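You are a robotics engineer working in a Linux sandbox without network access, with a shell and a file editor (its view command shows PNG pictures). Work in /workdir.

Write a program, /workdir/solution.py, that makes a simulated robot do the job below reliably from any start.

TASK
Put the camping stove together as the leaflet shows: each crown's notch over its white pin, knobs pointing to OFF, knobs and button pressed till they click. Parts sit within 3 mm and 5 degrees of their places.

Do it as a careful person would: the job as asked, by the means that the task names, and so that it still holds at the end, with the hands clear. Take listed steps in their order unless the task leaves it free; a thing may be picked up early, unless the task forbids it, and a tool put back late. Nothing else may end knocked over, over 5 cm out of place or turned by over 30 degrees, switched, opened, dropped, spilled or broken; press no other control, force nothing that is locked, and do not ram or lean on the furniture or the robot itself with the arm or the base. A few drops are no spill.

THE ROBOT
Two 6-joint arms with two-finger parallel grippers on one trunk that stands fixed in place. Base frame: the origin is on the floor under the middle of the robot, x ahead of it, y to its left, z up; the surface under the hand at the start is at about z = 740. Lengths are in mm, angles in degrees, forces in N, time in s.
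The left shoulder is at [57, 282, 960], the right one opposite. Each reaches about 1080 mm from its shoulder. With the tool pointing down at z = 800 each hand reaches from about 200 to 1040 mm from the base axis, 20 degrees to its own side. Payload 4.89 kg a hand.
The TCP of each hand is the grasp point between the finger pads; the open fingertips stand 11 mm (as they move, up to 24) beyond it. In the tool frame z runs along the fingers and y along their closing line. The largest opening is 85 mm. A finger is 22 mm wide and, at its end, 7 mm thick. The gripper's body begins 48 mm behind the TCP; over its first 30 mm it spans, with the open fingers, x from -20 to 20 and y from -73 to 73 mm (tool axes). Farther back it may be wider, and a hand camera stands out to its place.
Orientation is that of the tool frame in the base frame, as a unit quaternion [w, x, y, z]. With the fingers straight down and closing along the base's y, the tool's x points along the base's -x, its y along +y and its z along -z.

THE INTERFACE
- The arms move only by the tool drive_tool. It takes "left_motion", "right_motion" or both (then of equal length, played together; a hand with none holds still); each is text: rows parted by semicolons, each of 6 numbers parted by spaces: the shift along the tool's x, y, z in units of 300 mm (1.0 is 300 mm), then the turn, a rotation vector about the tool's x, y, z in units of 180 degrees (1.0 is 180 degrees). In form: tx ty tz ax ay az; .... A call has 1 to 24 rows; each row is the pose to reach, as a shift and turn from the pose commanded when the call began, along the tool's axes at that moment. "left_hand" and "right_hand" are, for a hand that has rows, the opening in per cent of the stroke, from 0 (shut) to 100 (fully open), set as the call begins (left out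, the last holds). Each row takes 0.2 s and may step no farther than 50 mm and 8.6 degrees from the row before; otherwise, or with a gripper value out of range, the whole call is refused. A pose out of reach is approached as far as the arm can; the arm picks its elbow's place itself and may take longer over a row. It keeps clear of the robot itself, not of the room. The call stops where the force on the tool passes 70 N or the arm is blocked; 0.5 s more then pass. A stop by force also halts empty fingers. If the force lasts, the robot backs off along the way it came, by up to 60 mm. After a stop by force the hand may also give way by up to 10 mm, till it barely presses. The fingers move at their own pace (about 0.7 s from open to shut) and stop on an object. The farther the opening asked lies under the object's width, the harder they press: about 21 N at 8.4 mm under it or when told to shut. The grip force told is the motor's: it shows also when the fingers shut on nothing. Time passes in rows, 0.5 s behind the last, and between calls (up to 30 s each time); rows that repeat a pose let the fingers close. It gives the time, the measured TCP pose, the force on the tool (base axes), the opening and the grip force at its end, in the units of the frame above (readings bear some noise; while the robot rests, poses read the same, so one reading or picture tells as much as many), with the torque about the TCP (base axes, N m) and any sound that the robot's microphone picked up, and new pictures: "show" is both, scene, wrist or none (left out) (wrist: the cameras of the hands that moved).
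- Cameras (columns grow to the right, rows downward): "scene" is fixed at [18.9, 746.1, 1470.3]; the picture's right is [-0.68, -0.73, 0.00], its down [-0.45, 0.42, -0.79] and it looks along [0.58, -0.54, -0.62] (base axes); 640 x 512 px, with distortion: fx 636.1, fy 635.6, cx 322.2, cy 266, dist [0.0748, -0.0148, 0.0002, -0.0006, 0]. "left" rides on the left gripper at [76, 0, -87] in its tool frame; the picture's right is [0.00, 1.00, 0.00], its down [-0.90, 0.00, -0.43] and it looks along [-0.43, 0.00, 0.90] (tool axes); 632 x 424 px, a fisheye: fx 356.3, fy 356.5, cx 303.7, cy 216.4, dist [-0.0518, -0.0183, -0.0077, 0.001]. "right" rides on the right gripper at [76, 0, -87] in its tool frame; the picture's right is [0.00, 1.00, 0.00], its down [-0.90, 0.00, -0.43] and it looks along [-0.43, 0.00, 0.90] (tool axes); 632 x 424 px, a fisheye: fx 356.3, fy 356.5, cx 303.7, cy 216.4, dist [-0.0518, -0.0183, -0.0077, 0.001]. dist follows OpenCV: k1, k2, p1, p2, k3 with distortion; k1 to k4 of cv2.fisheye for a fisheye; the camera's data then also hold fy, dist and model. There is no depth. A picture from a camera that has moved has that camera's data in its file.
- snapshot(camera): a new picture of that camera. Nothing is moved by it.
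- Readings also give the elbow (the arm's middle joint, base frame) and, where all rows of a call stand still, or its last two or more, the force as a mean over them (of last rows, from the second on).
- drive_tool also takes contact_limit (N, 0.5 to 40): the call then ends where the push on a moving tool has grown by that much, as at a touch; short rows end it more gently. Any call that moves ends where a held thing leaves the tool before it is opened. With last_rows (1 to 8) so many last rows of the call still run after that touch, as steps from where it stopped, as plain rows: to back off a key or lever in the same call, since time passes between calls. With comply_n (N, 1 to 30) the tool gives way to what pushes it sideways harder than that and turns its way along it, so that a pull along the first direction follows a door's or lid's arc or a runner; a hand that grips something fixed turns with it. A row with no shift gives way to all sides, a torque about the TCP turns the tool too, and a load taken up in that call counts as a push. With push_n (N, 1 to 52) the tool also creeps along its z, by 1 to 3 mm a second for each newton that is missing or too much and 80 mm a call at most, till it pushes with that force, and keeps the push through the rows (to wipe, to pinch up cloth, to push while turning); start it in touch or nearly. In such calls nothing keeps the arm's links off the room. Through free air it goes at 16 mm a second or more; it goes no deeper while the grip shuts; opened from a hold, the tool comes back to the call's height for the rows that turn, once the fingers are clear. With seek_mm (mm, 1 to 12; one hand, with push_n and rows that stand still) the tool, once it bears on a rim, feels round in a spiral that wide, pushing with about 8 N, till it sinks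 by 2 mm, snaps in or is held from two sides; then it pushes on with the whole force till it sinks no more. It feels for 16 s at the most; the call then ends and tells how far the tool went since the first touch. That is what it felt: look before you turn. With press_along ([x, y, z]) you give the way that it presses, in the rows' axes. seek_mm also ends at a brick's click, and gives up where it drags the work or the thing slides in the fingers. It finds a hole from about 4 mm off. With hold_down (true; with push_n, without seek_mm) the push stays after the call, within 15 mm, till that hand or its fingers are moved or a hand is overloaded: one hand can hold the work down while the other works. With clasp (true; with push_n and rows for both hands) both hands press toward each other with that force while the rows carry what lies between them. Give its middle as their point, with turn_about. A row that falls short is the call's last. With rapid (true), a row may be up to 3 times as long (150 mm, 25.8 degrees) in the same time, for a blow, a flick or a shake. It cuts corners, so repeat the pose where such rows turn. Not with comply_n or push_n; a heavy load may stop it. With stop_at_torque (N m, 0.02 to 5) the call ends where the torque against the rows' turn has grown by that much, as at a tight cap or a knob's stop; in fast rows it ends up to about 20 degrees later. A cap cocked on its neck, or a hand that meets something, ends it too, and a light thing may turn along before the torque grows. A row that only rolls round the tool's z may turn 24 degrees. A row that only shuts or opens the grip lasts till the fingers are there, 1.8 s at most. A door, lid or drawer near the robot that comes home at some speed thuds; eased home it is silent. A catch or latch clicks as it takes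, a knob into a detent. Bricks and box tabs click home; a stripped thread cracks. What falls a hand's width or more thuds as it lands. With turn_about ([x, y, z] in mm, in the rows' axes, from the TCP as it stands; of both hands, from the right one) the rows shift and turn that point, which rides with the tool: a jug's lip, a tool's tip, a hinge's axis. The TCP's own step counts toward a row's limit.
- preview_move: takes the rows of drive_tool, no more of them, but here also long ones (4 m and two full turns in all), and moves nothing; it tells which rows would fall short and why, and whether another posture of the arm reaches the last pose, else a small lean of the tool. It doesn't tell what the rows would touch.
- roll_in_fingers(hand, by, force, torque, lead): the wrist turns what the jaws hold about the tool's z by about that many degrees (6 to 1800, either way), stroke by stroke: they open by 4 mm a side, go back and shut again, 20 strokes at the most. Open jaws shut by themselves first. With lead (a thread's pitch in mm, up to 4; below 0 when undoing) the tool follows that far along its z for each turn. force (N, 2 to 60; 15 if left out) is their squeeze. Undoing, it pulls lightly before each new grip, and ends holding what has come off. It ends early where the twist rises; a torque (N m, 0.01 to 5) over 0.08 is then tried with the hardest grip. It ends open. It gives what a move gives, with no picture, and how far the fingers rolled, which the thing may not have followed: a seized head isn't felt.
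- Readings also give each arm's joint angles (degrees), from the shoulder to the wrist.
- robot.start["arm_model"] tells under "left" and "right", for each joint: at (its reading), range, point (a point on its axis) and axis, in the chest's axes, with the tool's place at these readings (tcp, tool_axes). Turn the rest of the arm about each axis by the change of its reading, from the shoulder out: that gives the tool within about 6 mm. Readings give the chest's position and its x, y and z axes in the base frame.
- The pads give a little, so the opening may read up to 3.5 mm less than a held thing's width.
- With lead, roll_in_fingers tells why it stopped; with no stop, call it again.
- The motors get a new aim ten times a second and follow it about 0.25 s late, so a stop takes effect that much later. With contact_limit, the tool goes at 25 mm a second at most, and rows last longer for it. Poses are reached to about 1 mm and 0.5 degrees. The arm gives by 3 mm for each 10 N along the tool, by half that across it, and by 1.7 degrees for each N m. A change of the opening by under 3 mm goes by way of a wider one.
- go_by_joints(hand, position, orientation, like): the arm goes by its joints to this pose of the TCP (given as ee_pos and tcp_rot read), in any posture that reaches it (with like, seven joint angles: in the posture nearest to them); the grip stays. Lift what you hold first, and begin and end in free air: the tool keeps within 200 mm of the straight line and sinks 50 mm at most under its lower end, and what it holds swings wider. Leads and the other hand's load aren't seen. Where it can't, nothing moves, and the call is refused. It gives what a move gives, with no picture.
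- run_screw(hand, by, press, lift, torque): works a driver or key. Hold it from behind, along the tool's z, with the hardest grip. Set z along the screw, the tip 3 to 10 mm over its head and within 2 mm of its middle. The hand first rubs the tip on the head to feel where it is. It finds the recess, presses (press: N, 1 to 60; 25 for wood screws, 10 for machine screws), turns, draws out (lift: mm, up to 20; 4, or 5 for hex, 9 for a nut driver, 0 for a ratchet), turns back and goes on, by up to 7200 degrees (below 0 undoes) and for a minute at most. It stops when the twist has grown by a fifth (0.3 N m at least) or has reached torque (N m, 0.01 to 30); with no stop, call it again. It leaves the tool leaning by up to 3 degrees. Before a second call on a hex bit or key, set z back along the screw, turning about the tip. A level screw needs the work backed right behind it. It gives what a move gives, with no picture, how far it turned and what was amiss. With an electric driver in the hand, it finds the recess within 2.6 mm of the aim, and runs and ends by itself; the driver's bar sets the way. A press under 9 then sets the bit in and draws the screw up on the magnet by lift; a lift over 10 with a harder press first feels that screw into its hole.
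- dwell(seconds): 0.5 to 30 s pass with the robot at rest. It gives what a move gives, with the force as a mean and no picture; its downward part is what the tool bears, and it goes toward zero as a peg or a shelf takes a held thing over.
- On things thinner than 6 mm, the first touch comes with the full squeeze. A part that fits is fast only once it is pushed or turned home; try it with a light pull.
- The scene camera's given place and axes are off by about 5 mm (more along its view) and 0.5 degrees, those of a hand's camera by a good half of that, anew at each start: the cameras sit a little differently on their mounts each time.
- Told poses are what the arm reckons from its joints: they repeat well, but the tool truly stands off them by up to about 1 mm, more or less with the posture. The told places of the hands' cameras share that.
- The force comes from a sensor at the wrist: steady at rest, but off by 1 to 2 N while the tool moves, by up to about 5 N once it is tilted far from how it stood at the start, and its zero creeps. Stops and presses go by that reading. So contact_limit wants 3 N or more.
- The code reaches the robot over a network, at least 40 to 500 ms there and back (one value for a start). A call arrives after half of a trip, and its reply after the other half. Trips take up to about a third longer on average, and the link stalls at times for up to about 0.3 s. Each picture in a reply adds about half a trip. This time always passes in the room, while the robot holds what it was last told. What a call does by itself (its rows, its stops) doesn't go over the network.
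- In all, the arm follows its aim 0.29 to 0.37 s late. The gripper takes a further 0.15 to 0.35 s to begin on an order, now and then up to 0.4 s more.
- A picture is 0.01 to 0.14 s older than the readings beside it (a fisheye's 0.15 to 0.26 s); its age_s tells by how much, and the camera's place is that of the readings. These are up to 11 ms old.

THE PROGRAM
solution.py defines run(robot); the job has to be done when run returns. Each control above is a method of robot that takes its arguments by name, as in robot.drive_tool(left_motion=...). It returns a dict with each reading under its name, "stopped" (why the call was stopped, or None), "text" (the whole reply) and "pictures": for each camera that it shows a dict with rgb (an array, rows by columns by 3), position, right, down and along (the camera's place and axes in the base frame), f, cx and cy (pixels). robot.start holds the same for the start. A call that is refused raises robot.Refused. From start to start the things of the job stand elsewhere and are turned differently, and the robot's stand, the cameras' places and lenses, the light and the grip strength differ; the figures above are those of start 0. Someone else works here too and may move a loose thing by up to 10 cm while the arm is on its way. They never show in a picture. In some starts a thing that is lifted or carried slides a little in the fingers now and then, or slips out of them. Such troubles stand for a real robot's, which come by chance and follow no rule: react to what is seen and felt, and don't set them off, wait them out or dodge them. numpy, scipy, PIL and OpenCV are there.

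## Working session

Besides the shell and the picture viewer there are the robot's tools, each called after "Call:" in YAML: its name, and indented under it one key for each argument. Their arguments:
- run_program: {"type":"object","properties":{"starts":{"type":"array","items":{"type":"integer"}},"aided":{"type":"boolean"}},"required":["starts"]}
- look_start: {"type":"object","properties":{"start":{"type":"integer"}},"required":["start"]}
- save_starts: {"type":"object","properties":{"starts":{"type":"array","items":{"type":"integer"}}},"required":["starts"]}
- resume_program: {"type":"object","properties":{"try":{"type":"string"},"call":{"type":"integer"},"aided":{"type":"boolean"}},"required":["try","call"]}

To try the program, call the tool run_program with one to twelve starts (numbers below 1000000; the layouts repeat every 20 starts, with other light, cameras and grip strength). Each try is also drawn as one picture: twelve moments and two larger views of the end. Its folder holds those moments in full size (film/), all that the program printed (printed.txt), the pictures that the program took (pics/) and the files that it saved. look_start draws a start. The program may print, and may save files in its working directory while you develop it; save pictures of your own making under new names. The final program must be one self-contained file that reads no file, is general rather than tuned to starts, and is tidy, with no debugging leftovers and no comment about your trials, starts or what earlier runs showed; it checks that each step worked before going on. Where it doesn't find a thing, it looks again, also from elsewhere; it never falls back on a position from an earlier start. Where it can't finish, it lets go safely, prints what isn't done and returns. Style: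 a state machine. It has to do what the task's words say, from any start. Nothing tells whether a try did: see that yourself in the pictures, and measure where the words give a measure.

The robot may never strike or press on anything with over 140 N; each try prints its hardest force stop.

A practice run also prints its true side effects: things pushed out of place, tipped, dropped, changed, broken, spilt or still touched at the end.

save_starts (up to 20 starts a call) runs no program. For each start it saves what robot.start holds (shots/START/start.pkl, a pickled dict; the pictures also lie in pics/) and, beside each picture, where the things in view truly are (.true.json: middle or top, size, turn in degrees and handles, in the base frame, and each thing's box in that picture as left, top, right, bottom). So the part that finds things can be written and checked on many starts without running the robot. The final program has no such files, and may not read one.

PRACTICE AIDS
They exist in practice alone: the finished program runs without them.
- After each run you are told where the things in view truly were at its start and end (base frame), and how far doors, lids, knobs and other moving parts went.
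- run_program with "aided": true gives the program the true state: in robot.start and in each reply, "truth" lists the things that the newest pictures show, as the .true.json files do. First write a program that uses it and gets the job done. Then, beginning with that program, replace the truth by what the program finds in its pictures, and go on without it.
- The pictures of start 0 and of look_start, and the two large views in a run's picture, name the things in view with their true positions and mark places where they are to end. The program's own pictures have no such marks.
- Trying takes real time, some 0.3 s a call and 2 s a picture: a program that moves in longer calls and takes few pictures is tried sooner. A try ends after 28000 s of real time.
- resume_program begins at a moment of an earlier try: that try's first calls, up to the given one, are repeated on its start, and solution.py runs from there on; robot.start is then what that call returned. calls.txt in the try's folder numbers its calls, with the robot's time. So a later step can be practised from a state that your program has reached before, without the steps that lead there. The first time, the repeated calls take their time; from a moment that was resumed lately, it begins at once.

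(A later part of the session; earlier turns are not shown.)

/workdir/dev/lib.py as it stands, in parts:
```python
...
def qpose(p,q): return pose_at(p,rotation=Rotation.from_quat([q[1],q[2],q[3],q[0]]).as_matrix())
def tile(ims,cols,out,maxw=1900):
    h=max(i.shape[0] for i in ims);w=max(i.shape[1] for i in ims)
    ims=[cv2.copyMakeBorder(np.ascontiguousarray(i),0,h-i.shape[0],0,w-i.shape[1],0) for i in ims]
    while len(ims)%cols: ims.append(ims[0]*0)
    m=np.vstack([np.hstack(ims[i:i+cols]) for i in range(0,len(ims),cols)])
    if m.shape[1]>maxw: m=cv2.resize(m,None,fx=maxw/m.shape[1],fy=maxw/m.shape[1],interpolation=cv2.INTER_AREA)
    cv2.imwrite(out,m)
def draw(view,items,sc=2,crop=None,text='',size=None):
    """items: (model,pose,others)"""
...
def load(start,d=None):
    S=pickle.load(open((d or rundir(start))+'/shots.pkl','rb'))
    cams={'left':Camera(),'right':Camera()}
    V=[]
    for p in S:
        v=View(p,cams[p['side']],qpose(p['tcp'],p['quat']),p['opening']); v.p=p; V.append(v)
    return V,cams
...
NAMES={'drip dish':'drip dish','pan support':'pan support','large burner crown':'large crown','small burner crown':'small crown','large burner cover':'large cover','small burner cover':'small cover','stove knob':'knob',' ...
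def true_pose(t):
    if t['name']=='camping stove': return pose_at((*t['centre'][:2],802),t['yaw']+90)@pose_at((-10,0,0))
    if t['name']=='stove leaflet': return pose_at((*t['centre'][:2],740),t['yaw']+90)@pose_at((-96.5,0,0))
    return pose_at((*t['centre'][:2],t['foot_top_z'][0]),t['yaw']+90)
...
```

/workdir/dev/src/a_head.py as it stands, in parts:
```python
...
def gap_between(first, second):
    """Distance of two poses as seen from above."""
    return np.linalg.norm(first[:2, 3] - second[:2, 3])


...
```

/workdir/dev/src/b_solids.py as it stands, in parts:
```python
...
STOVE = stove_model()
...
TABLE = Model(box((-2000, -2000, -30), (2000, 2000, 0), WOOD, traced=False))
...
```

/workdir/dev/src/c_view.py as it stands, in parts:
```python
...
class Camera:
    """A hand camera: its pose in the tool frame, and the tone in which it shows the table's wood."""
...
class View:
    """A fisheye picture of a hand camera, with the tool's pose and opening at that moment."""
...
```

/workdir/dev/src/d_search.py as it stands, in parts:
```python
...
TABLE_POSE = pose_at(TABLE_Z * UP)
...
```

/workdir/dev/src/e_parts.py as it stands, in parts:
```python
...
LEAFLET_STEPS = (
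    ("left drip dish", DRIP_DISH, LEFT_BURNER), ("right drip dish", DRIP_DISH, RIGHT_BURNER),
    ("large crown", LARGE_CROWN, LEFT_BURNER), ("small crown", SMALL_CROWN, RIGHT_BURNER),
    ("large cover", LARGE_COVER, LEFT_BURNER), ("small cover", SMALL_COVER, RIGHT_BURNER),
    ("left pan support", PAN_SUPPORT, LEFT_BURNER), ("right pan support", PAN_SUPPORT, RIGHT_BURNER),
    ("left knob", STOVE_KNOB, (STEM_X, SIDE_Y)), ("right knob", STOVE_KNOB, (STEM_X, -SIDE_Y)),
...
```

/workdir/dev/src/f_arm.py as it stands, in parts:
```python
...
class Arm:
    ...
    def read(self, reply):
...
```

```bash
cd /workdir && cut -c1-200 runs/009_start3/log.txt | head -90
```

```text
SURVEY 
   #1 t3 r rows 11  [ 399.9 -540.4 1080.1] F [-0.6 -0.3  0.1] op 85.1 
   #2 t5 l rows 6 {'left_hand': 100.0, 'show': 'wrist'} [ 419.8  130.  1080. ] F [-0.2  0.  -0.5] op 85.1 
   #3 t8 l rows 12 {'left_hand': 100.0, 'show': 'wrist'} [ 719.9  129.8 1079.8] F [-0.3  0.2  0. ] op 85.1 
   #4 t12 l rows 13 {'left_hand': 100.0, 'show': 'wrist'} [ 720.2  450.  1080. ] F [-0.1  0.2 -0.3] op 85.1 
   #5 t15 l rows 12 {'left_hand': 100.0, 'show': 'wrist'} [ 420.6  449.9 1080. ] F [ 0.1  0.2 -0.5] op 85.1 
   #6 t17 l rows 4  [ 399.6  540.6 1080. ] F [ 0.5  0.1 -1. ] op 85.1 
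   #7 t21 r rows 15 {'right_hand': 100.0, 'show': 'wrist'} [ 419.5 -130.3 1080.6] F [0.  0.3 0.2] op 85.1 
   #8 t24 r rows 12 {'right_hand': 100.0, 'show': 'wrist'} [ 720.3 -129.8 1080. ] F [0.1 0.2 0.4] op 85.1 
   #9 t28 r rows 13 {'right_hand': 100.0, 'show': 'wrist'} [ 719.7 -449.7 1079.2] F [0.  0.2 0.1] op 85.1 
   #10 t31 r rows 12 {'right_hand': 100.0, 'show': 'wrist'} [ 420.  -449.1 1080.9] F [-0.3  0.2  0.1] op 85.1 
      cpu 5
CALIBRATE 
   #11 t40 r rows 16 {'right_hand': 100.0, 'show': 'wrist'} [553.9 -22.7 948.5] F [0.2 0.4 0.5] op 85.1 
   #12 t44 r rows 15 {'right_hand': 100.0, 'show': 'wrist'} [554.1 -22.2 949.9] F [-0.1  0.1  0.1] op 85.1 
   #13 t48 r rows 15 {'right_hand': 100.0, 'show': 'wrist'} [553.  -21.8 950.1] F [-0.1  0.1 -0. ] op 85.1 
   #14 t53 r rows 18  [ 401.1 -540.1 1080.9] F [-0.4 -0.1  0.4] op 85.1 
   #15 t58 l rows 21 {'left_hand': 100.0, 'show': 'wrist'} [552.7 -22.  949. ] F [ 0.  -0.2  0.1] op 85.1 
   #16 t62 l rows 15 {'left_hand': 100.0, 'show': 'wrist'} [552.9 -22.  950.3] F [-0.1  0.4 -0.1] op 85.1 
   #17 t66 l rows 15 {'left_hand': 100.0, 'show': 'wrist'} [553.1 -22.1 950.3] F [ 0.1  0.  -0.7] op 85.1 
      stove [584.7 -20.2 802.3] -0.46 err[-0.3 -0.2  0.3] yaw -0.5 tilt 0.0/0 [-0.1 -0.3 -4.1 -2.8 -2.6 -0.2] [ 0.5 -0.2 -3.8 -3.   3.6 -3.2]
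      examine igniter button [ 832.3 -212.3  740.1] sup 1.00 col 0.94 n 215 
      examine pan support [604.5 420.3 740. ] sup 0.78 col 0.94 n 925 
      examine pan support [ 610.8 -426.9  740.2] sup 0.76 col 0.94 n 928 
      examine small crown [ 371.2 -151.5  739.3] sup 0.81 col 0.91 n 558 
      examine small crown [406.  174.6 740.5] sup 0.37 col 0.77 n 254 
      examine small cover [497.2 256.8 739.4] sup 1.00 col 0.94 n 302 
      examine small cover [700.4 206.8 740.1] sup 0.42 col 0.77 n 129 
      examine small cover [ 887.3 -249.2  739.5] sup 0.37 col 0.77 n 113 
      examine knob [ 887.2 -255.5  740.9] sup 0.88 col 0.92 n 470 
      examine knob [702.7 213.2 740.4] sup 0.74 col 0.80 n 369 
      examine knob [570.9 470.7 739.7] sup 0.35 col 0.69 n 165 
      examine drip dish [ 877.9 -419.9  740.7] sup 0.62 col 0.89 n 976 
      examine drip dish [805.8 410.  739.1] sup 0.64 col 0.90 n 815 
      examine large crown [403.6 180.6 740.4] sup 0.82 col 0.95 n 729 
      examine large crown [ 367.  -147.1  739.4] sup 0.33 col 0.78 n 290 
      examine large cover [ 628.9 -260.6  739.7] sup 0.95 col 0.92 n 360 
      cpu 26
CHOOSE 
      plan left pitch 0 w 4.8 seating True cost 0.2 [805.8 410.  739.1]
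APPROACH left drip dish
   #18 t98 l rows 19 {'left_hand': 28.235294117647058, 'show': 'wrist'} [792.2 462.2 830.2] F [ 0.4  0.3 -0.2] op 23.7 
      examine drip dish [805.2 409.5 742.2] sup 0.74 col 0.93 n 333 err[-0.8  0.5  2.2] yaw 0.0 tilt 0.2/0
GRASP left drip dish
   #19 t99 l rows 1  [790.8 461.2 818.1] F [0.5 0.4 0.4] op 23.7 
   #20 t102 l rows 14 {'contact_limit': 5.0} [791.3 461.5 772.8] F [0.2 0.3 0. ] op 23.7 
   #21 t105 l rows 5 {'left_hand': 0.0} [791.3 461.4 772.8] F [ 0.   0.3 -0.2] op 3.8 
CARRY left drip dish
   #22 t106 l rows 4  [791.5 460.9 833.1] F [ 0.   0.5 -0.9] op 3.8 
   #23 t111 l rows 20 {'show': 'wrist'} [633.6 126.5 892.5] F [-0.1  0.2 -0.7] op 3.8 
ALIGN left drip dish
      hold sup 0.64 col 0.80 n 223 slid [ 0.8  1.   1.9  0.3 -0.1  0. ] err[-1.3  0.9  2. ] yaw 0.0 tilt 0.4/0
      stove_in sup 0.91 col 0.00 n 450 [-0.3 -0.2  0.  -0.   0.  -0. ] err[-0.6 -0.4  0.4] yaw -0.5 tilt 0.0/0
   #24 t114 l rows 6 {'show': 'wrist'} [635.3 124.8 861.6] F [ 0.2  0.6 -0.7] op 3.8 
      hold sup 0.62 col 0.79 n 220 slid [ 0.8  1.   1.9  0.2 -0.2  0. ] err[-0.5  0.5  2.6] yaw 0.0 tilt 0.3/1
      stove_in sup 0.99 col 0.00 n 322 [-0.2 -0.3  0.  -0.  -0.  -0.1] err[-0.5 -0.5  0.4] yaw -0.5 tilt 0.0/0
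SEAT left drip dish
   #25 t115 l rows 3  [635.3 124.9 858.5] F [ 0.   0.2 -0.8] op 3.8 
   #26 t119 l rows 14 {'contact_limit': 5.0} [635.2 125.  834.9] F [-0.4 -0.2  1.3] op 3.8 ['stopped in row 14 (left hand): the force on the tool changed by as much as was asked; the commanded pose no
   #27 t120 l rows 3  [635.1 125.  834.9] F [-0.3 -0.1  1. ] op 3.8 
      left -0.1
RELEASE left drip dish
   #28 t122 l rows 2  [635.1 125.  834.9] F [-0.4 -0.3  0.8] op 3.8 
   #29 t124 l rows 5 {'left_hand': 22.352941176470587} [635.2 124.9 834.9] F [-0.2 -0.1  0.5] op 18.9 
   #30 t126 l rows 7 {'show': 'wrist'} [635.1 124.7 895. ] F [-0.2  0.1 -0.8] op 18.9 
CHECK left drip dish
      inspect left drip dish sup 0.66 col 0.75 n 293 [-0.4  0.7  2.2 -0.3  0.2  0. ] err[-1.   0.8  2.5] yaw 0.0 tilt 0.3/0
      stove_in sup 0.84 col 0.00 n 517 [-0.1 -0.2 -0.5 -0.   0.  -0. ] err[-0.5 -0.4 -0.1] yaw -0.5 tilt 0.0/0
CHOOSE left drip dish
      plan left pitch 0 w 4.8 seating True cost 0.0 [620.1  75.  805.1]
APPROACH left drip dish
   #31 t128 l rows 4 {'left_hand': 28.235294117647058, 'show': 'wrist'} [635.  126.5 895.7] F [-0.   0.4 -0.5] op 24.0 
      examine drip dish [620.   74.9 804.7] sup 0.65 col 0.77 n 292 err[-1.   0.9  2.7] yaw 0.0 tilt 0.3/0
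GRASP left drip dish
   #32 t130 l rows 1  [633.7 126.7 881.1] F [-0.2  0.6  0.7] op 24.0 
   #33 t133 l rows 14 {'contact_limit': 5.0} [634.9 126.3 835.4] F [-0.3  0.6  0.3] op 24.0 
   #34 t136 l rows 5 {'left_hand': 0.0} [634.9 126.3 835.5] F [-0.3  1.1  0.9] op 3.8 
CARRY left drip dish
   #35 t137 l rows 4  [634.7 126.4 895.3] F [-0.3  0.1 -0.6] op 3.8 
   #36 t139 l rows 4 {'show': 'wrist'} [634.5 126.3 893.6] F [-0.   0.2 -0.1] op 3.8 
ALIGN left drip dish
      hold sup 0.65 col 0.82 n 229 slid [ 1.1  0.8  2.8  0.6 -1.   0. ] err[-1.3  0.4  1.5] yaw 0.0 tilt 1.2/0
      stove_in sup 0.91 col 0.00 n 452 [-0.3 -0.2  0.1 -0.   0.  -0. ] err[-0.7 -0.4  0.4] yaw -0.5 tilt 0.0/0
   #37 t142 l rows 6 {'show': 'wrist'} [635.7 124.  862.4] F [ 0.2  0.4 -0.8] op 3.8 
      hold sup 0.61 col 0.80 n 214 slid [ 1.   1.1  2.7  0.6 -0.7  0. ] err[-1.1  0.6  1.8] yaw 0.0 tilt 0.1/1
      stove_in sup 1.00 col 0.00 n 332 [-0.  -0.3 -0.  -0.  -0.   0. ] err[-0.4 -0.5  0.3] yaw -0.4 tilt 0.0/0
SEAT left drip dish
   #38 t143 l rows 3  [634.8 125.2 858.5] F [ 0.4  0.1 -1.1] op 3.8 
   #39 t147 l rows 14 {'contact_limit': 5.0} [634.9 124.5 835.6] F [0.1 0.  1.2] op 3.8 ['stopped in row 14 (left hand): the force on the tool changed by as much as was asked; the commanded pose now l
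   #40 t148 l rows 3  [634.9 124.5 835.6] F [0.  0.1 0.9] op 3.8 
```

```bash
cd /workdir && grep -v "^   #" runs/009_start20/log.txt | cut -c1-200 | head -70
```

```text
SURVEY 
      cpu 5
CALIBRATE 
      stove [729.4  19.2 802.3] 1.53 err[ 0.3 -0.4  0.3] yaw -0.5 tilt 0.0/0 [ 3.7 -1.  -2.7 -0.7  0.3 -1.3] [ 0.7 -0.1 -0.4  1.4  2.5  1.3]
      examine igniter button [ 840.4 -211.9  739.3] sup 0.85 col 0.91 n 133 
      examine pan support [615.1 471.8 740.8] sup 0.71 col 0.94 n 873 
      examine pan support [ 488.3 -258.9  739.8] sup 0.72 col 0.93 n 903 
      examine small crown [495.9  95.4 739.1] sup 0.79 col 0.93 n 596 
      examine small crown [534.7 290.7 740.9] sup 0.42 col 0.75 n 303 
      examine small cover [910.3 370.4 739.3] sup 0.95 col 0.92 n 299 
      examine small cover [499.4  21.1 737.9] sup 0.40 col 0.75 n 125 
      examine knob [499.3  15.3 740.2] sup 0.76 col 0.88 n 409 
      examine knob [711.2 262.9 740. ] sup 0.70 col 0.78 n 343 
      examine drip dish [ 780.5 -360.3  739.2] sup 0.56 col 0.89 n 731 
      examine drip dish [856.9 502.3 739.5] sup 0.62 col 0.90 n 759 
      examine large crown [529.9 285.  739.7] sup 0.77 col 0.94 n 719 
      examine large crown [490.3  93.1 738.8] sup 0.30 col 0.81 n 273 
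      examine large cover [ 654.1 -258.2  738.8] sup 0.95 col 0.93 n 361 
      examine large cover [903.2 371.9 740. ] sup 0.44 col 0.79 n 170 
      cpu 26
CHOOSE 
      plan left pitch 0 w 4.8 seating True cost 0.2 [856.9 502.3 739.5]
APPROACH left drip dish
      examine drip dish [856.9 501.2 742. ] sup 0.66 col 0.94 n 302 err[-0.1 -1.8  2. ] yaw 0.0 tilt 0.1/0
GRASP left drip dish
CARRY left drip dish
ALIGN left drip dish
      hold sup 0.56 col 0.87 n 190 slid [ 1.  -1.   0.1 -0.8 -1.3 -0. ] err[ 0.3 -1.2  2.7] yaw 0.0 tilt 1.7/0
      stove_in sup 0.96 col 0.00 n 804 [ 0.3  0.2 -0.  -0.1  0.  -0.1] err[ 0.7 -0.2  0.3] yaw -0.5 tilt 0.1/0
      hold sup 0.58 col 0.87 n 203 slid [ 1.  -0.9  0.1 -0.5 -1.3 -0. ] err[-0.3 -1.5  3.8] yaw 0.0 tilt 0.4/1
      stove_in sup 0.93 col 0.00 n 669 [ 0.4  0.  -0.3 -0.  -0.1 -0.1] err[ 0.8 -0.4  0. ] yaw -0.5 tilt 0.1/0
SEAT left drip dish
      left 2.3
RELEASE left drip dish
CHECK left drip dish
      inspect left drip dish sup 0.71 col 0.93 n 320 [-0.1  0.   3.4  0.7 -1.5  0. ] err[-0.8 -0.8  3.4] yaw 0.0 tilt 1.6/0
      stove_in sup 0.94 col 0.00 n 915 [ 0.2  0.3 -0.1 -0.   0.  -0. ] err[ 0.6 -0.1  0.2] yaw -0.5 tilt 0.1/0
CHOOSE left drip dish
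      plan left pitch 0 w 4.8 seating True cost 0.0 [762.  114.8 805.5]
APPROACH left drip dish
      examine drip dish [762.  116.1 804.6] sup 0.57 col 0.80 n 262 err[-1.   0.1  2.6] yaw 0.0 tilt 1.7/0
GRASP left drip dish
CARRY left drip dish
ALIGN left drip dish
      hold sup 0.57 col 0.83 n 204 slid [0.4 0.6 1.9 0.2 0.1 0. ] err[-0.7  0.5  1.7] yaw 0.0 tilt 0.3/0
      stove_in sup 0.88 col 0.00 n 443 [ 0.2  0.1 -0.1  0.  -0.  -0. ] err[ 0.5 -0.4  0.2] yaw -0.5 tilt 0.0/0
      hold sup 0.56 col 0.80 n 206 slid [ 0.6  0.8  2.3  0.5 -0.2  0. ] err[ 0.  -0.3  1.8] yaw 0.0 tilt 0.2/1
      stove_in sup 0.97 col 0.00 n 333 [ 0.3 -0.  -0.1  0.  -0.  -0. ] err[ 0.7 -0.5  0.2] yaw -0.5 tilt 0.0/0
SEAT left drip dish
      left 0.1
RELEASE left drip dish
CHECK left drip dish
      inspect left drip dish sup 0.59 col 0.85 n 272 [-0.9  0.8  2.7 -0.1 -0.1  0. ] err[-0.7  0.8  2.9] yaw 0.0 tilt 0.1/0
      stove_in sup 0.80 col 0.00 n 514 [ 0.2  0.3 -0.4 -0.   0.  -0.1] err[ 0.5 -0.1 -0.1] yaw -0.5 tilt 0.1/0
CHOOSE left drip dish
      plan left pitch 0 w 4.8 seating True cost 0.0 [761.  115.5 805.4]
APPROACH left drip dish
      examine drip dish [761.4 116.1 804.9] sup 0.62 col 0.80 n 284 err[-0.6  1.1  2.9] yaw 0.0 tilt 0.1/0
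GRASP left drip dish
CARRY left drip dish
ALIGN left drip dish
      hold sup 0.58 col 0.81 n 206 slid [ 0.5  0.5  1.6  0.4 -0.4  0. ] err[ 0.1 -0.2  1.6] yaw 0.0 tilt 0.9/1
      stove_in sup 0.88 col 0.00 n 451 [ 0.2  0.1 -0.3  0.   0.  -0. ] err[ 0.6 -0.4  0. ] yaw -0.5 tilt 0.0/0
      hold sup 0.58 col 0.81 n 211 slid [ 0.7  0.9  2.   0.7 -0.5  0. ] err[0.1 0.4 1.1] yaw 0.0 tilt 0.5/0
      stove_in sup 0.98 col 0.00 n 333 [ 0.6 -0.1  0.2 -0.  -0.   0. ] err[ 1.  -0.6  0.4] yaw -0.4 tilt 0.0/0
SEAT left drip dish
      left 0.1
RELEASE left drip dish
CHECK left drip dish
      inspect left drip dish sup 0.62 col 0.83 n 279 [-0.9  0.3  2.5 -0.2  0.2 -0. ] err[-0.5  0.3  2.9] yaw 0.0 tilt 0.3/0
```

```bash
cd /workdir && grep -v "^   #" runs/009_start3/log.txt | cut -c1-170 | sed -n '48,260p' | grep -v "^GRASP\|^CARRY\|^RELEASE\|^CHOOSE\|^SEAT\|^CHECK\|^ALIGN"
```

```text
      hold sup 0.61 col 0.80 n 214 slid [ 1.   1.1  2.7  0.6 -0.7  0. ] err[-1.1  0.6  1.8] yaw 0.0 tilt 0.1/1
      stove_in sup 1.00 col 0.00 n 332 [-0.  -0.3 -0.  -0.  -0.   0. ] err[-0.4 -0.5  0.3] yaw -0.4 tilt 0.0/0
      left -0.6
      inspect left drip dish sup 0.66 col 0.80 n 292 [-0.6  0.1  2.  -0.4  0.   0. ] err[-1.2  0.3  2.3] yaw 0.0 tilt 0.4/0
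      stove_in sup 0.84 col 0.00 n 503 [ 0.  -0.1  0.   0.   0.   0. ] err[-0.3 -0.3  0.3] yaw -0.4 tilt 0.0/0
      plan right pitch 0 w 4.8 seating True cost 0.2 [ 877.9 -419.9  740.7]
APPROACH right drip dish
      examine drip dish [ 878.2 -420.   742.4] sup 0.73 col 0.93 n 324 err[-0.8  1.   2.4] yaw 0.0 tilt 0.2/0
      hold sup 0.51 col 0.87 n 180 slid [ 0.5 -0.   0.7 -0.2 -0.3  0. ] err[-0.1  0.3  1.4] yaw 0.0 tilt 0.7/0
      stove_in sup 0.80 col 0.00 n 958 [ 0.7  0.3  0.4 -0.2  0.   0. ] err[0.4 0.1 0.7] yaw -0.4 tilt 0.2/0
      hold sup 0.52 col 0.86 n 185 slid [ 0.5  0.2 -0.4 -0.7  0.1  0. ] err[-0.2 -0.1  2.8] yaw 0.0 tilt 0.8/1
      stove_in sup 0.80 col 0.00 n 851 [ 1.   0.5  0.3 -0.1  0.  -0.1] err[0.6 0.3 0.6] yaw -0.5 tilt 0.1/0
      left 1.6
      inspect right drip dish sup 0.66 col 0.90 n 293 [-1.   0.8  1.8 -1.1 -0.3  0. ] err[-1.2  0.8  2.5] yaw 0.0 tilt 1.2/0
      stove_in sup 0.79 col 0.00 n 1011 [ 0.4  0.6  0.2 -0.1  0.1 -0.1] err[0.  0.4 0.5] yaw -0.5 tilt 0.2/0
      plan left pitch 0 w 57.0 seating True cost 0.2 [403.6 180.6 740.4]
APPROACH large crown
      examine large crown [401.9 181.4 742.7] sup 0.66 col 0.96 n 209 err[-1.1  0.4  2.7] yaw 0.2 tilt 0.1/0
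      hold sup 0.59 col 0.89 n 167 slid [-0.1  0.2  0.7  0.1 -0.5 -0.8] err[-1.  -0.1  2. ] yaw 0.3 tilt 0.7/0
      stove_in sup 0.75 col 0.00 n 1076 [-0.3 -0.2 -0.1  0.1  0.  -0. ] err[-0.6 -0.4  0.2] yaw -0.5 tilt 0.1/0
      hold sup 0.63 col 0.91 n 177 slid [ 0.2 -0.2  0.3 -0.7 -0.2  0.9] err[-1.2  0.3  2.2] yaw -1.4 tilt 1.1/1
      stove_in sup 0.69 col 0.00 n 784 [-0.3 -0.1 -0.5  0.1  0.  -0.1] err[-0.6 -0.3 -0.1] yaw -0.6 tilt 0.1/0
      left 36.5
      hold sup 0.66 col 0.92 n 191 slid [ 1.2 -0.3  0.6 -1.  -4.7  1.1] err[-0.1  0.1  4.3] yaw -0.9 tilt 4.3/4
      stove_in sup 0.71 col 0.00 n 879 [ 0.1 -0.1 -0.4  0.1  0.  -0. ] err[-0.3 -0.3 -0. ] yaw -0.5 tilt 0.1/0
      hold sup 0.61 col 0.91 n 177 slid [ 1.2 -0.3  0.6 -1.  -4.6  0.3] err[-1.6  0.6  2.9] yaw -0.6 tilt 0.5/2
      stove_in sup 0.75 col 0.00 n 897 [ 0.2 -0.3 -0.4  0.1 -0.   0. ] err[-0.1 -0.5 -0. ] yaw -0.4 tilt 0.1/0
      left 1.7
      inspect large crown sup 0.72 col 0.97 n 229 [-0.2  0.3  1.8  0.4 -1.8  0.6] err[-0.6  0.5  2. ] yaw 0.2 tilt 1.9/0
      stove_in sup 0.76 col 0.00 n 1119 [-0.  -0.4 -0.4  0.1 -0.1 -0. ] err[-0.4 -0.6 -0.1] yaw -0.5 tilt 0.2/0
      plan left pitch 0 w 45.0 seating True cost 0.8 [ 371.2 -151.5  739.3]
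APPROACH small crown
      examine small crown [ 371.7 -150.6  743.4] sup 0.76 col 0.95 n 194 err[0.7 0.4 3.4] yaw -2.0 tilt 0.2/0
      hold sup 0.55 col 0.87 n 120 slid [ 0.3  0.1  1.1 -0.4 -0.9  0.2] err[-1.5 -0.5  1.7] yaw -2.7 tilt 0.8/0
      stove_in sup 0.66 col 0.00 n 1251 [-0.3 -0.2  0.1 -0.1  0.1  0. ] err[-0.6 -0.4  0.4] yaw -0.4 tilt 0.1/0
      hold sup 0.57 col 0.93 n 127 slid [ 0.5 -0.1  1.9 -1.1 -2.7  0.5] err[-1.3 -0.5  1.2] yaw -2.4 tilt 2.2/0
      stove_in sup 0.65 col 0.00 n 1068 [-0.3 -0.4 -0.5 -0.2  0.2  0.1] err[-0.7 -0.6 -0.2] yaw -0.3 tilt 0.2/0
      left 1.8
      inspect small crown sup 0.64 col 0.96 n 163 [ 0.   0.   2.5  0.9 -2.4 -0.5] err[-1.2  0.2  2.5] yaw -2.8 tilt 2.4/0
      stove_in sup 0.71 col 0.00 n 1417 [-0.1 -0.3  0.1 -0.1  0.1  0.1] err[-0.4 -0.5  0.5] yaw -0.3 tilt 0.1/0
      plan right pitch 0 w 58 seating True cost 0.6 [ 628.9 -260.6  739.7]
APPROACH large cover
      examine large cover [ 629.8 -260.1  739.7] sup 0.97 col 0.98 n 126 err[ 0.8 -0.1 -0.3] yaw 0.0 tilt 0.0/0
      hold sup 1.00 col 0.96 n 92 slid [-0.3  0.2  0.1  0.4  0.4 -0. ] err[0.7 1.1 0.2] yaw 0.0 tilt 0.7/1
      stove_in sup 0.82 col 0.00 n 939 [ 0.7 -1.2  1.3  0.2  0.  -0.3] err[ 0.4 -1.4  1.6] yaw -0.8 tilt 0.2/0
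      hold sup 0.96 col 0.96 n 94 slid [-0.2  0.3  0.   0.5  0.4  0. ] err[ 0.1  0.7 -0.2] yaw 0.0 tilt 0.4/0
      stove_in sup 0.83 col 0.00 n 838 [ 0.8 -1.5  1.1  0.1  0.1 -0.2] err[ 0.5 -1.7  1.4] yaw -0.7 tilt 0.2/0
      left 35.6
      hold sup 0.99 col 0.98 n 97 slid [-0.3  0.3  0.1  0.5  0.3  0. ] err[ 0.1  1.  -0.8] yaw 0.0 tilt 0.1/0
      stove_in sup 0.83 col 0.00 n 875 [ 0.6 -1.4  0.7  0.2  0.  -0.2] err[ 0.3 -1.6  1.1] yaw -0.7 tilt 0.2/0
      hold sup 0.96 col 0.97 n 94 slid [-0.2  0.3  0.   0.6  0.4  0. ] err[ 0.6  1.  -0.3] yaw 0.0 tilt 0.3/0
      stove_in sup 0.84 col 0.00 n 844 [ 0.8 -1.3  0.9  0.2  0.  -0.1] err[ 0.5 -1.5  1.2] yaw -0.6 tilt 0.2/0
      left 1.7
      inspect large cover sup 0.89 col 0.84 n 111 [ 0.1  0.6 -1.6 -0.7 -0.  -0. ] err[ 0.6  0.7 -0. ] yaw 0.0 tilt 0.5/0
      stove_in sup 0.80 col 0.00 n 960 [ 0.7 -1.6  1.2  0.2  0.  -0.2] err[ 0.4 -1.8  1.5] yaw -0.6 tilt 0.2/0
      plan right pitch 0 w 46 seating True cost 0.2 [497.2 256.8 739.4]
APPROACH small cover
      examine small cover [497.9 257.6 740. ] sup 1.00 col 0.92 n 104 err[-0.1  0.6  0. ] yaw 0.0 tilt 0.0/0
      hold sup 0.96 col 0.97 n 71 slid [-0.6  0.1  0.6  0.1  0.2 -0. ] err[ 0.9 -0.  -0.4] yaw 0.0 tilt 0.5/0
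      stove_in sup 0.69 col 0.00 n 1435 [ 0.7 -0.4  0.6 -0.2  0.1  0.1] err[ 0.3 -0.6  1. ] yaw -0.4 tilt 0.2/0
      hold sup 0.99 col 0.96 n 73 slid [-0.5  0.2  0.6  0.1 -0.   0. ] err[ 0.3  1.  -0.1] yaw 0.0 tilt 0.3/0
      stove_in sup 0.63 col 0.00 n 1078 [ 0.5 -0.1  0.9 -0.   0.   0.1] err[ 0.1 -0.3  1.3] yaw -0.4 tilt 0.0/0
      left -1.6
      inspect small cover sup 0.93 col 0.97 n 98 [-1.  -0.  -1.  -0.2  0.7 -0. ] err[0.5 0.5 0.3] yaw 0.0 tilt 0.8/0
      stove_in sup 0.70 col 0.00 n 1412 [ 0.5 -0.2  1.1 -0.1  0.1  0. ] err[ 0.2 -0.4  1.4] yaw -0.5 tilt 0.1/0
      plan left pitch 0 w 4.8 seating True cost 0.4 [604.5 420.3 740. ]
APPROACH left pan support
      examine pan support [603.9 419.8 742.6] sup 0.56 col 0.95 n 195 err[-1.1 -1.2  2.6] yaw 0.5 tilt 0.5/0
      hold sup 0.85 col 0.94 n 144 slid [ 1.   0.4  1.   0.  -0.5  0.4] err[-1.3  1.1  2.8] yaw -0.6 tilt 0.5/0
      stove_in sup 0.74 col 0.00 n 1267 [-0.4  0.1 -0.1  0.  -0.  -0.1] err[-0.8 -0.1  0.2] yaw -0.6 tilt 0.1/0
      hold sup 0.83 col 0.93 n 144 slid [ 1.2  0.2  0.9  0.4 -0.7 -0.6] err[-0.8  0.3  3.2] yaw 1.0 tilt 0.8/0
      stove_in sup 0.81 col 0.00 n 1105 [-0.1 -0.1 -0.1 -0.  -0.  -0.1] err[-0.5 -0.3  0.2] yaw -0.5 tilt 0.0/0
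      left 2.4
      inspect left pan support sup 0.66 col 0.91 n 190 [-0.3  0.2  1.7 -0.3  0.1 -0.6] err[-1.8  0.5  1.9] yaw -0.1 tilt 0.3/0
      stove_in sup 0.83 col 0.00 n 1331 [-0.6  0.1 -0.1  0.1 -0.  -0.1] err[-1.  -0.1  0.3] yaw -0.6 tilt 0.1/0
      plan right pitch 0 w 4.8 seating True cost 0.2 [ 610.8 -426.9  740.2]
APPROACH right pan support
      examine pan support [ 610.2 -427.2  742.9] sup 0.73 col 0.96 n 258 err[-0.8 -0.2  2.9] yaw -0.3 tilt 0.3/0
      hold sup 0.84 col 0.93 n 147 slid [ 1.2 -0.1  0.8  0.  -0.1 -0.3] err[-0.8 -0.2  2.8] yaw 0.6 tilt 0.5/0
      stove_in sup 0.77 col 0.00 n 1295 [ 0.4 -0.3  1.1 -0.1  0.1  0. ] err[ 0.  -0.5  1.4] yaw -0.4 tilt 0.1/0
      hold sup 0.82 col 0.89 n 147 slid [ 1.3 -0.1  0.7  0.1 -0.1 -0.4] err[-0.6 -0.7  4.4] yaw 0.7 tilt 0.2/1
      stove_in sup 0.77 col 0.00 n 1046 [ 0.3 -0.1  0.5 -0.1  0.1  0. ] err[-0.  -0.3  0.9] yaw -0.4 tilt 0.1/0
      left 1.8
      inspect right pan support sup 0.62 col 0.89 n 187 [ 1.1 -0.   0.3 -1.1  1.   0. ] err[-0.6 -0.6  1.3] yaw 0.6 tilt 1.6/0
      stove_in sup 0.80 col 0.00 n 1299 [ 0.8 -1.   1.1 -0.2 -0.   0. ] err[ 0.5 -1.2  1.5] yaw -0.5 tilt 0.2/0
      plan left pitch 0 w 33 seating True cost 3.4 [702.7 213.2 740.4]
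APPROACH left knob
      examine knob [704.2 212.6 740.2] sup 0.62 col 0.79 n 110 err[ 0.2 -0.4  0.2] yaw 0.1 tilt 0.0/0
SEARCH left knob
      examine knob [704.4 212.7 740.7] sup 0.80 col 0.79 n 246 
      examine knob [986.2 305.4 739.8] sup 0.36 col 0.67 n 56 
      examine knob [987.9 337.5 739.9] sup 0.10 col 0.61 n 18 
      examine knob [988.  391.9 739.9] sup 0.11 col 0.60 n 33 
      examine knob [992.8 433.3 740.1] sup 0.16 col 0.60 n 51 
      examine knob [670.4 169.8 739.9] sup 0.08 col 0.77 n 9 
      examine knob [577.2 171.4 740. ] sup 0.17 col 0.72 n 10 
      examine knob [497.8 169.9 740. ] sup 0.20 col 0.78 n 21 
      examine knob [599.  -49.9 802.3] sup 0.46 col 0.64 n 64 
      examine knob [616.7  77.6 802.3] sup 0.00 col 0.00 n 0 
      examine knob [638.1 -62.  802.4] sup 0.46 col 0.66 n 12 
      plan left pitch 0 w 33 seating True cost 3.5 [704.4 212.7 740.7]
APPROACH left knob
      examine knob [704.  213.9 741.6] sup 0.61 col 0.79 n 107 err[-1.   0.9  1.6] yaw -0.2 tilt 0.0/0
SEARCH left knob
      examine knob [704.1 213.1 741.3] sup 0.74 col 0.78 n 230 
      examine knob [992.4 458.5 739.9] sup 0.32 col 0.65 n 61 
      examine knob [496.3 172.9 740. ] sup 0.33 col 0.74 n 21 
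      examine knob [988.7 406.7 739.8] sup 0.16 col 0.64 n 47 
      examine knob [992.4 339.1 739.9] sup 0.13 col 0.61 n 21 
      examine knob [988.  304.  739.7] sup 0.25 col 0.68 n 37 
      examine knob [993.5 380.  740. ] sup 0.20 col 0.66 n 65 
      examine knob [524.5 170.9 740. ] sup 0.14 col 0.72 n 8 
      examine knob [585.7 -68.  802.5] sup 0.18 col 0.67 n 25 
      examine knob [ 572.5 -102.6  802.2] sup 1.00 col 0.62 n 15 
      examine knob [627.2 -66.1 802.5] sup 0.64 col 0.70 n 14 
      plan left pitch 0 w 33 seating True cost 3.5 [704.1 213.1 741.3]
APPROACH left knob
      examine knob [703.4 214.2 742.5] sup 0.60 col 0.79 n 106 err[-1.6  1.2  2.5] yaw -0.7 tilt 0.0/0
SEARCH left knob
      examine knob [703.3 212.7 740.9] sup 0.72 col 0.75 n 220 
      examine knob [994.4 446.9 739.8] sup 0.19 col 0.63 n 46 
      examine knob [496.7 171.7 740. ] sup 0.31 col 0.77 n 18 
      examine knob [996.9 389.2 740. ] sup 0.14 col 0.67 n 47 
      examine knob [987.4 416.5 739.7] sup 0.21 col 0.64 n 59 
      examine knob [570.4 169.7 739.4] sup 0.08 col 0.73 n 16 
      examine knob [533.  172.2 740. ] sup 0.10 col 0.70 n 12 
      examine knob [656.9 169.4 739.9] sup 0.05 col 0.78 n 5 
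      examine knob [634.6 -59.4 802.4] sup 0.26 col 0.65 n 9 
      examine knob [584.5 -71.4 802.7] sup 0.25 col 0.68 n 26 
      examine knob [573.8 -98.  802.4] sup 0.81 col 0.65 n 17 
      plan left pitch 0 w 33 seating True cost 3.4 [703.3 212.7 740.9]
APPROACH left knob
      examine knob [703.5 213.8 741.5] sup 0.62 col 0.80 n 110 err[-1.5  0.8  1.5] yaw -0.4 tilt 0.0/0
SEARCH left knob
      examine knob [704.3 212.4 740.5] sup 0.77 col 0.75 n 232 
      examine knob [990.7 460.6 740. ] sup 0.20 col 0.64 n 42 
      examine knob [496.1 171.1 740. ] sup 0.32 col 0.80 n 19 
      examine knob [989.7 404.  740.1] sup 0.17 col 0.65 n 58 
      examine knob [993.7 426.2 740. ] sup 0.22 col 0.61 n 64 
      examine knob [990.1 362.8 739.9] sup 0.20 col 0.65 n 58 
      examine knob [555.2 171.6 740. ] sup 0.26 col 0.71 n 15 
      examine knob [662.2 170.8 740. ] sup 0.22 col 0.77 n 46 
      examine knob [638.1 -62.2 802.4] sup 0.44 col 0.64 n 11 
      examine knob [587.5 -62.8 802.2] sup 0.35 col 0.66 n 47 
      examine knob [ 572.7 -105.1  802.2] sup 1.00 col 0.66 n 14 
      plan left pitch 0 w 33 seating True cost 3.5 [704.3 212.4 740.5]
APPROACH left knob
      examine knob [703.3 213.9 741.2] sup 0.58 col 0.79 n 103 err[-0.7  0.9  1.2] yaw -1.1 tilt 0.1/0
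SEARCH left knob
```

```bash
cd /workdir && grep -B6 "left 3[56]" runs/009_start3/log.txt | cut -c1-330; cat >> dev/lib.py <<'EOF'

def loadrun(d):
    """views of a harness run, with the cameras as calibrated"""
    shots,states=pickle.load(open(d+'/meta.pkl','rb'))
    cams={k:Camera(m,w) for k,(m,w) in zip(('left','right'),states[-1][2]['cams'])}
    V=[]
    for p in shots:
        p['rgb']=cv2.imread('%s/pics/%03d_%s.png'%(d,p['call'],p['side']))[...,::-1]
        v=View(p,cams[p['side']],qpose(p['tcp'],p['quat']),p['opening']); v.p=p; V.append(v)
        v.st=[s for s in states if s[0]<p['call'] or s is states[0]][-1][2]
    return V,cams,states
KIND={k.name:k for _,k,_ in LEAFLET_STEPS}; PKIND={n:k for n,k,_ in LEAFLET_STEPS}
def tposes(v,name): return [true_pose(t) for t in v.p['truth'] if NAMES.get(t['name'],t['name'])==name]
def tscene(v,skip=None):
    out=[]
    for t in v.p['truth']:
        n=NAMES.get(t['name'],t['name']); P=true_pose(t)
        m=STOVE if n=='camping stove' else KIND[n].model if n in KIND else None
        if m is not None and not (skip is not None and m is skip[0] and np.allclose(P,skip[1])): out.append((m,P))
    return out+[(TABLE,TABLE_POSE)]
EOF
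cd dev; cat > u1.py <<'EOF'
from lib import *
V,c,S=loadrun('/workdir/runs/009_start3'); ims=[]; seen=set()
for v in V:
    if v.p['state']=='approach' and v.st['part'] not in seen:
        seen.add(v.st['part']); k=PKIND[v.st['part']]
        P=min(tposes(v,k.name),key=lambda p:gap_between(p,v.tool))
        if v.st['part'] in('left drip dish','large crown','small crown','right pan support','left knob','large cover'):
            ims.append(draw(v,[(k.model,P,tscene(v,(k.model,P)))],4,10,v.st['part'],620))
tile(ims,3,'m.png')
EOF
python3 u1.py
```

```text
      stove_in sup 0.69 col 0.00 n 784 [-0.3 -0.1 -0.5  0.1  0.  -0.1] err[-0.6 -0.3 -0.1] yaw -0.6 tilt 0.1/0
SEAT large crown
   #66 t220 l rows 3  [620.5  74.2 860. ] F [ 0.4  0.9 -0.8] op 57.9 
   #67 t223 l rows 14 {'contact_limit': 5.0} [620.3  74.2 845.6] F [-0.3  1.2 -0.8] op 57.9 ['stopped in row 10 (left hand): the force on the tool changed by as much as was asked; the commanded pose now l']
   #68 t224 l rows 3  [620.4  74.2 845.8] F [ 0.   1.1 -0.9] op 57.9 
   #69 t227 l rows 7 {'show': 'wrist'} [621.   73.7 873.5] F [-0.   0.6 -1.5] op 57.9 
      left 36.5
--
      stove_in sup 0.83 col 0.00 n 838 [ 0.8 -1.5  1.1  0.1  0.1 -0.2] err[ 0.5 -1.7  1.4] yaw -0.7 tilt 0.2/0
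SEAT large cover
   #99 t309 r rows 3  [622.   72.5 871.6] F [ 0.2  0.6 -0.9] op 57.9 
   #100 t312 r rows 14 {'contact_limit': 5.0} [621.9  72.9 851.3] F [-0.2  1.  -1.1] op 57.9 ['stopped in row 14 (right hand): the force on the tool changed by as much as was asked; the commanded pose now ']
   #101 t314 r rows 3  [621.8  73.  851.2] F [ 0.2  1.  -0.3] op 57.9 
   #102 t316 r rows 8 {'show': 'wrist'} [621.3  72.6 884.3] F [ 0.3  0.5 -1.4] op 57.9 
      left 35.6[ WARN:0@0.362] global loadsave.cpp:275 findDecoder imread_('/workdir/runs/009_start3/pics/003_left.png'): can't open/read file: check file path/integrity
Traceback (most recent call last):
  File "/workdir/dev/u1.py", line 2, in <module>
    V,c,S=loadrun('/workdir/runs/009_start3'); ims=[]; seen=set()
          ~~~~~~~^^^^^^^^^^^^^^^^^^^^^^^^^^^^
  File "/workdir/dev/lib.py", line 63, in loadrun
    p['rgb']=cv2.imread('%s/pics/%03d_%s.png'%(d,p['call'],p['side']))[...,::-1]
             ~~~~~~~~~~~~~~~~~~~~~~~~~~~~~~~~~~~~~~~~~~~~~~~~~~~~~~~~~^^^^^^^^^^
TypeError: 'NoneType' object is not subscriptable
```

View /workdir/dev/m.png

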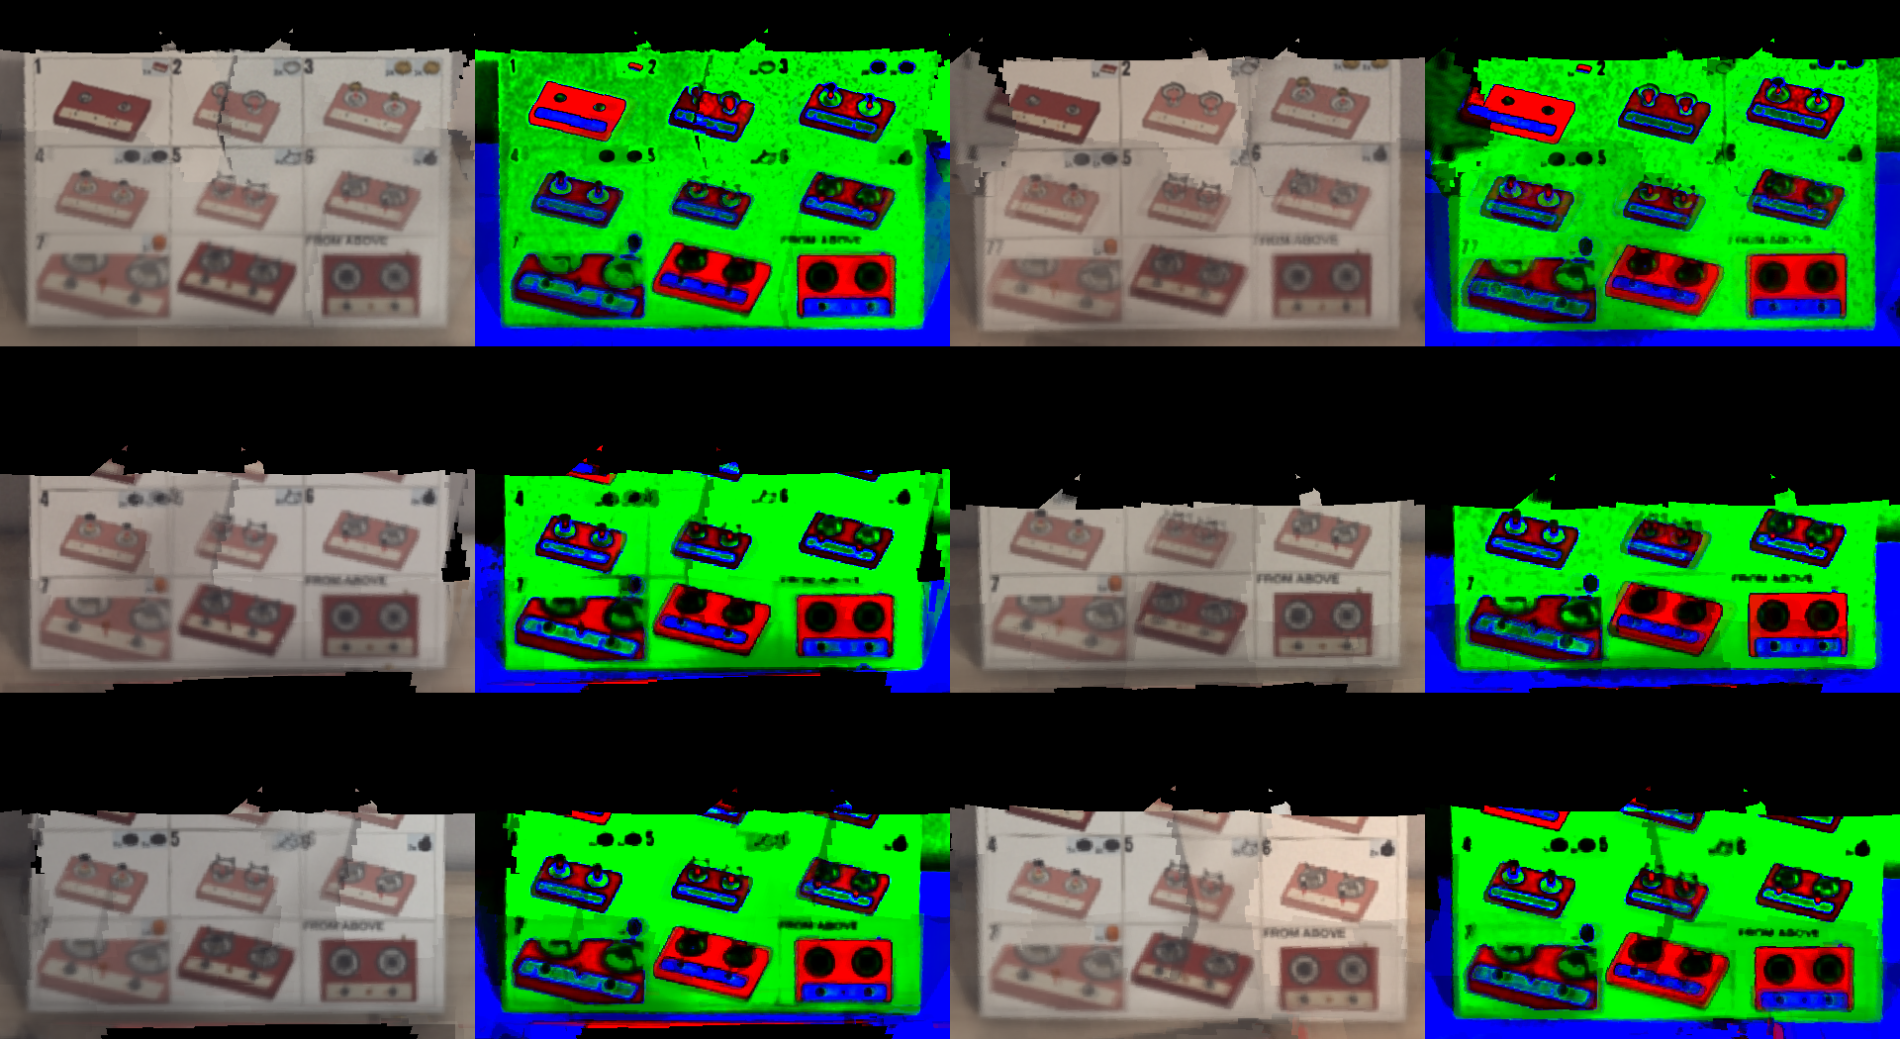

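```bash
cd /workdir && ls runs/009_start3/pics | grep png | tr '\n' ' ' | head -c 1200; echo; ls runs/009_start3/pics | grep -c png; python3 -c "
import pickle;s,_=pickle.load(open('runs/009_start3/meta.pkl','rb'));print(len(s),[(p['call'],p['side'][0]) for p in s][:30])"
```

```text
000_left.png 000_right.png 000_scene.png 002_left.png 004_left.png 005_left.png 007_left.png 010_right.png 011_right.png 013_right.png 014_right.png 016_right.png 018_right.png 019_right.png 022_left.png 024_left.png 025_left.png 027_left.png 034_left.png 036_left.png 043_left.png 045_left.png 051_left.png 052_left.png 060_left.png 063_right.png 069_right.png 071_right.png 078_right.png 080_left.png 086_left.png 088_left.png 092_left.png 093_left.png 100_left.png 102_left.png 109_left.png 110_left.png 117_left.png 120_right.png 125_right.png 127_right.png 131_right.png 132_right.png 139_right.png 140_right.png 146_right.png 147_right.png 154_right.png 156_left.png 162_left.png 163_left.png 170_left.png 172_right.png 178_right.png 179_right.png 185_right.png 188_left.png 194_left.png 196_left.png 197_left.png 203_left.png 205_left.png 206_left.png 207_left.png 208_left.png 209_left.png 216_left.png 217_left.png 218_left.png 219_left.png 220_left.png 222_left.png 228_left.png 229_left.png 230_left.png 232_left.png 233_left.png 234_left.png 235_left.png 236_left.png 
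81
80 [(0, 'r'), (0, 'l'), (2, 'l'), (3, 'l'), (4, 'l'), (5, 'l'), (7, 'r'), (8, 'r'), (9, 'r'), (10, 'r'), (11, 'r'), (12, 'r'), (13, 'r'), (15, 'l'), (16, 'l'), (17, 'l'), (18, 'l'), (23, 'l'), (24, 'l'), (30, 'l'), (31, 'l'), (36, 'l'), (37, 'l'), (43, 'l'), (45, 'r'), (50, 'r'), (51, 'r'), (57, 'r'), (59, 'l'), (64, 'l')]
```

```bash
cd /workdir/dev && python3 - <<'EOF'
s=open('lib.py').read()
s=s.replace("""    for p in shots:
        p['rgb']=cv2.imread('%s/pics/%03d_%s.png'%(d,p['call'],p['side']))[...,::-1]""","""    files={k:sorted(glob.glob(d+'/pics/*_%s.png'%k),key=lambda f:int(f.split('/')[-1].split('_')[0])) for k in cams}
    for p in shots:
        p['file']=files[p['side']].pop(0); p['rgb']=cv2.imread(p['file'])[...,::-1]""")
open('lib.py','w').write(s)
EOF
python3 u1.py
```

```text
(no output)
```

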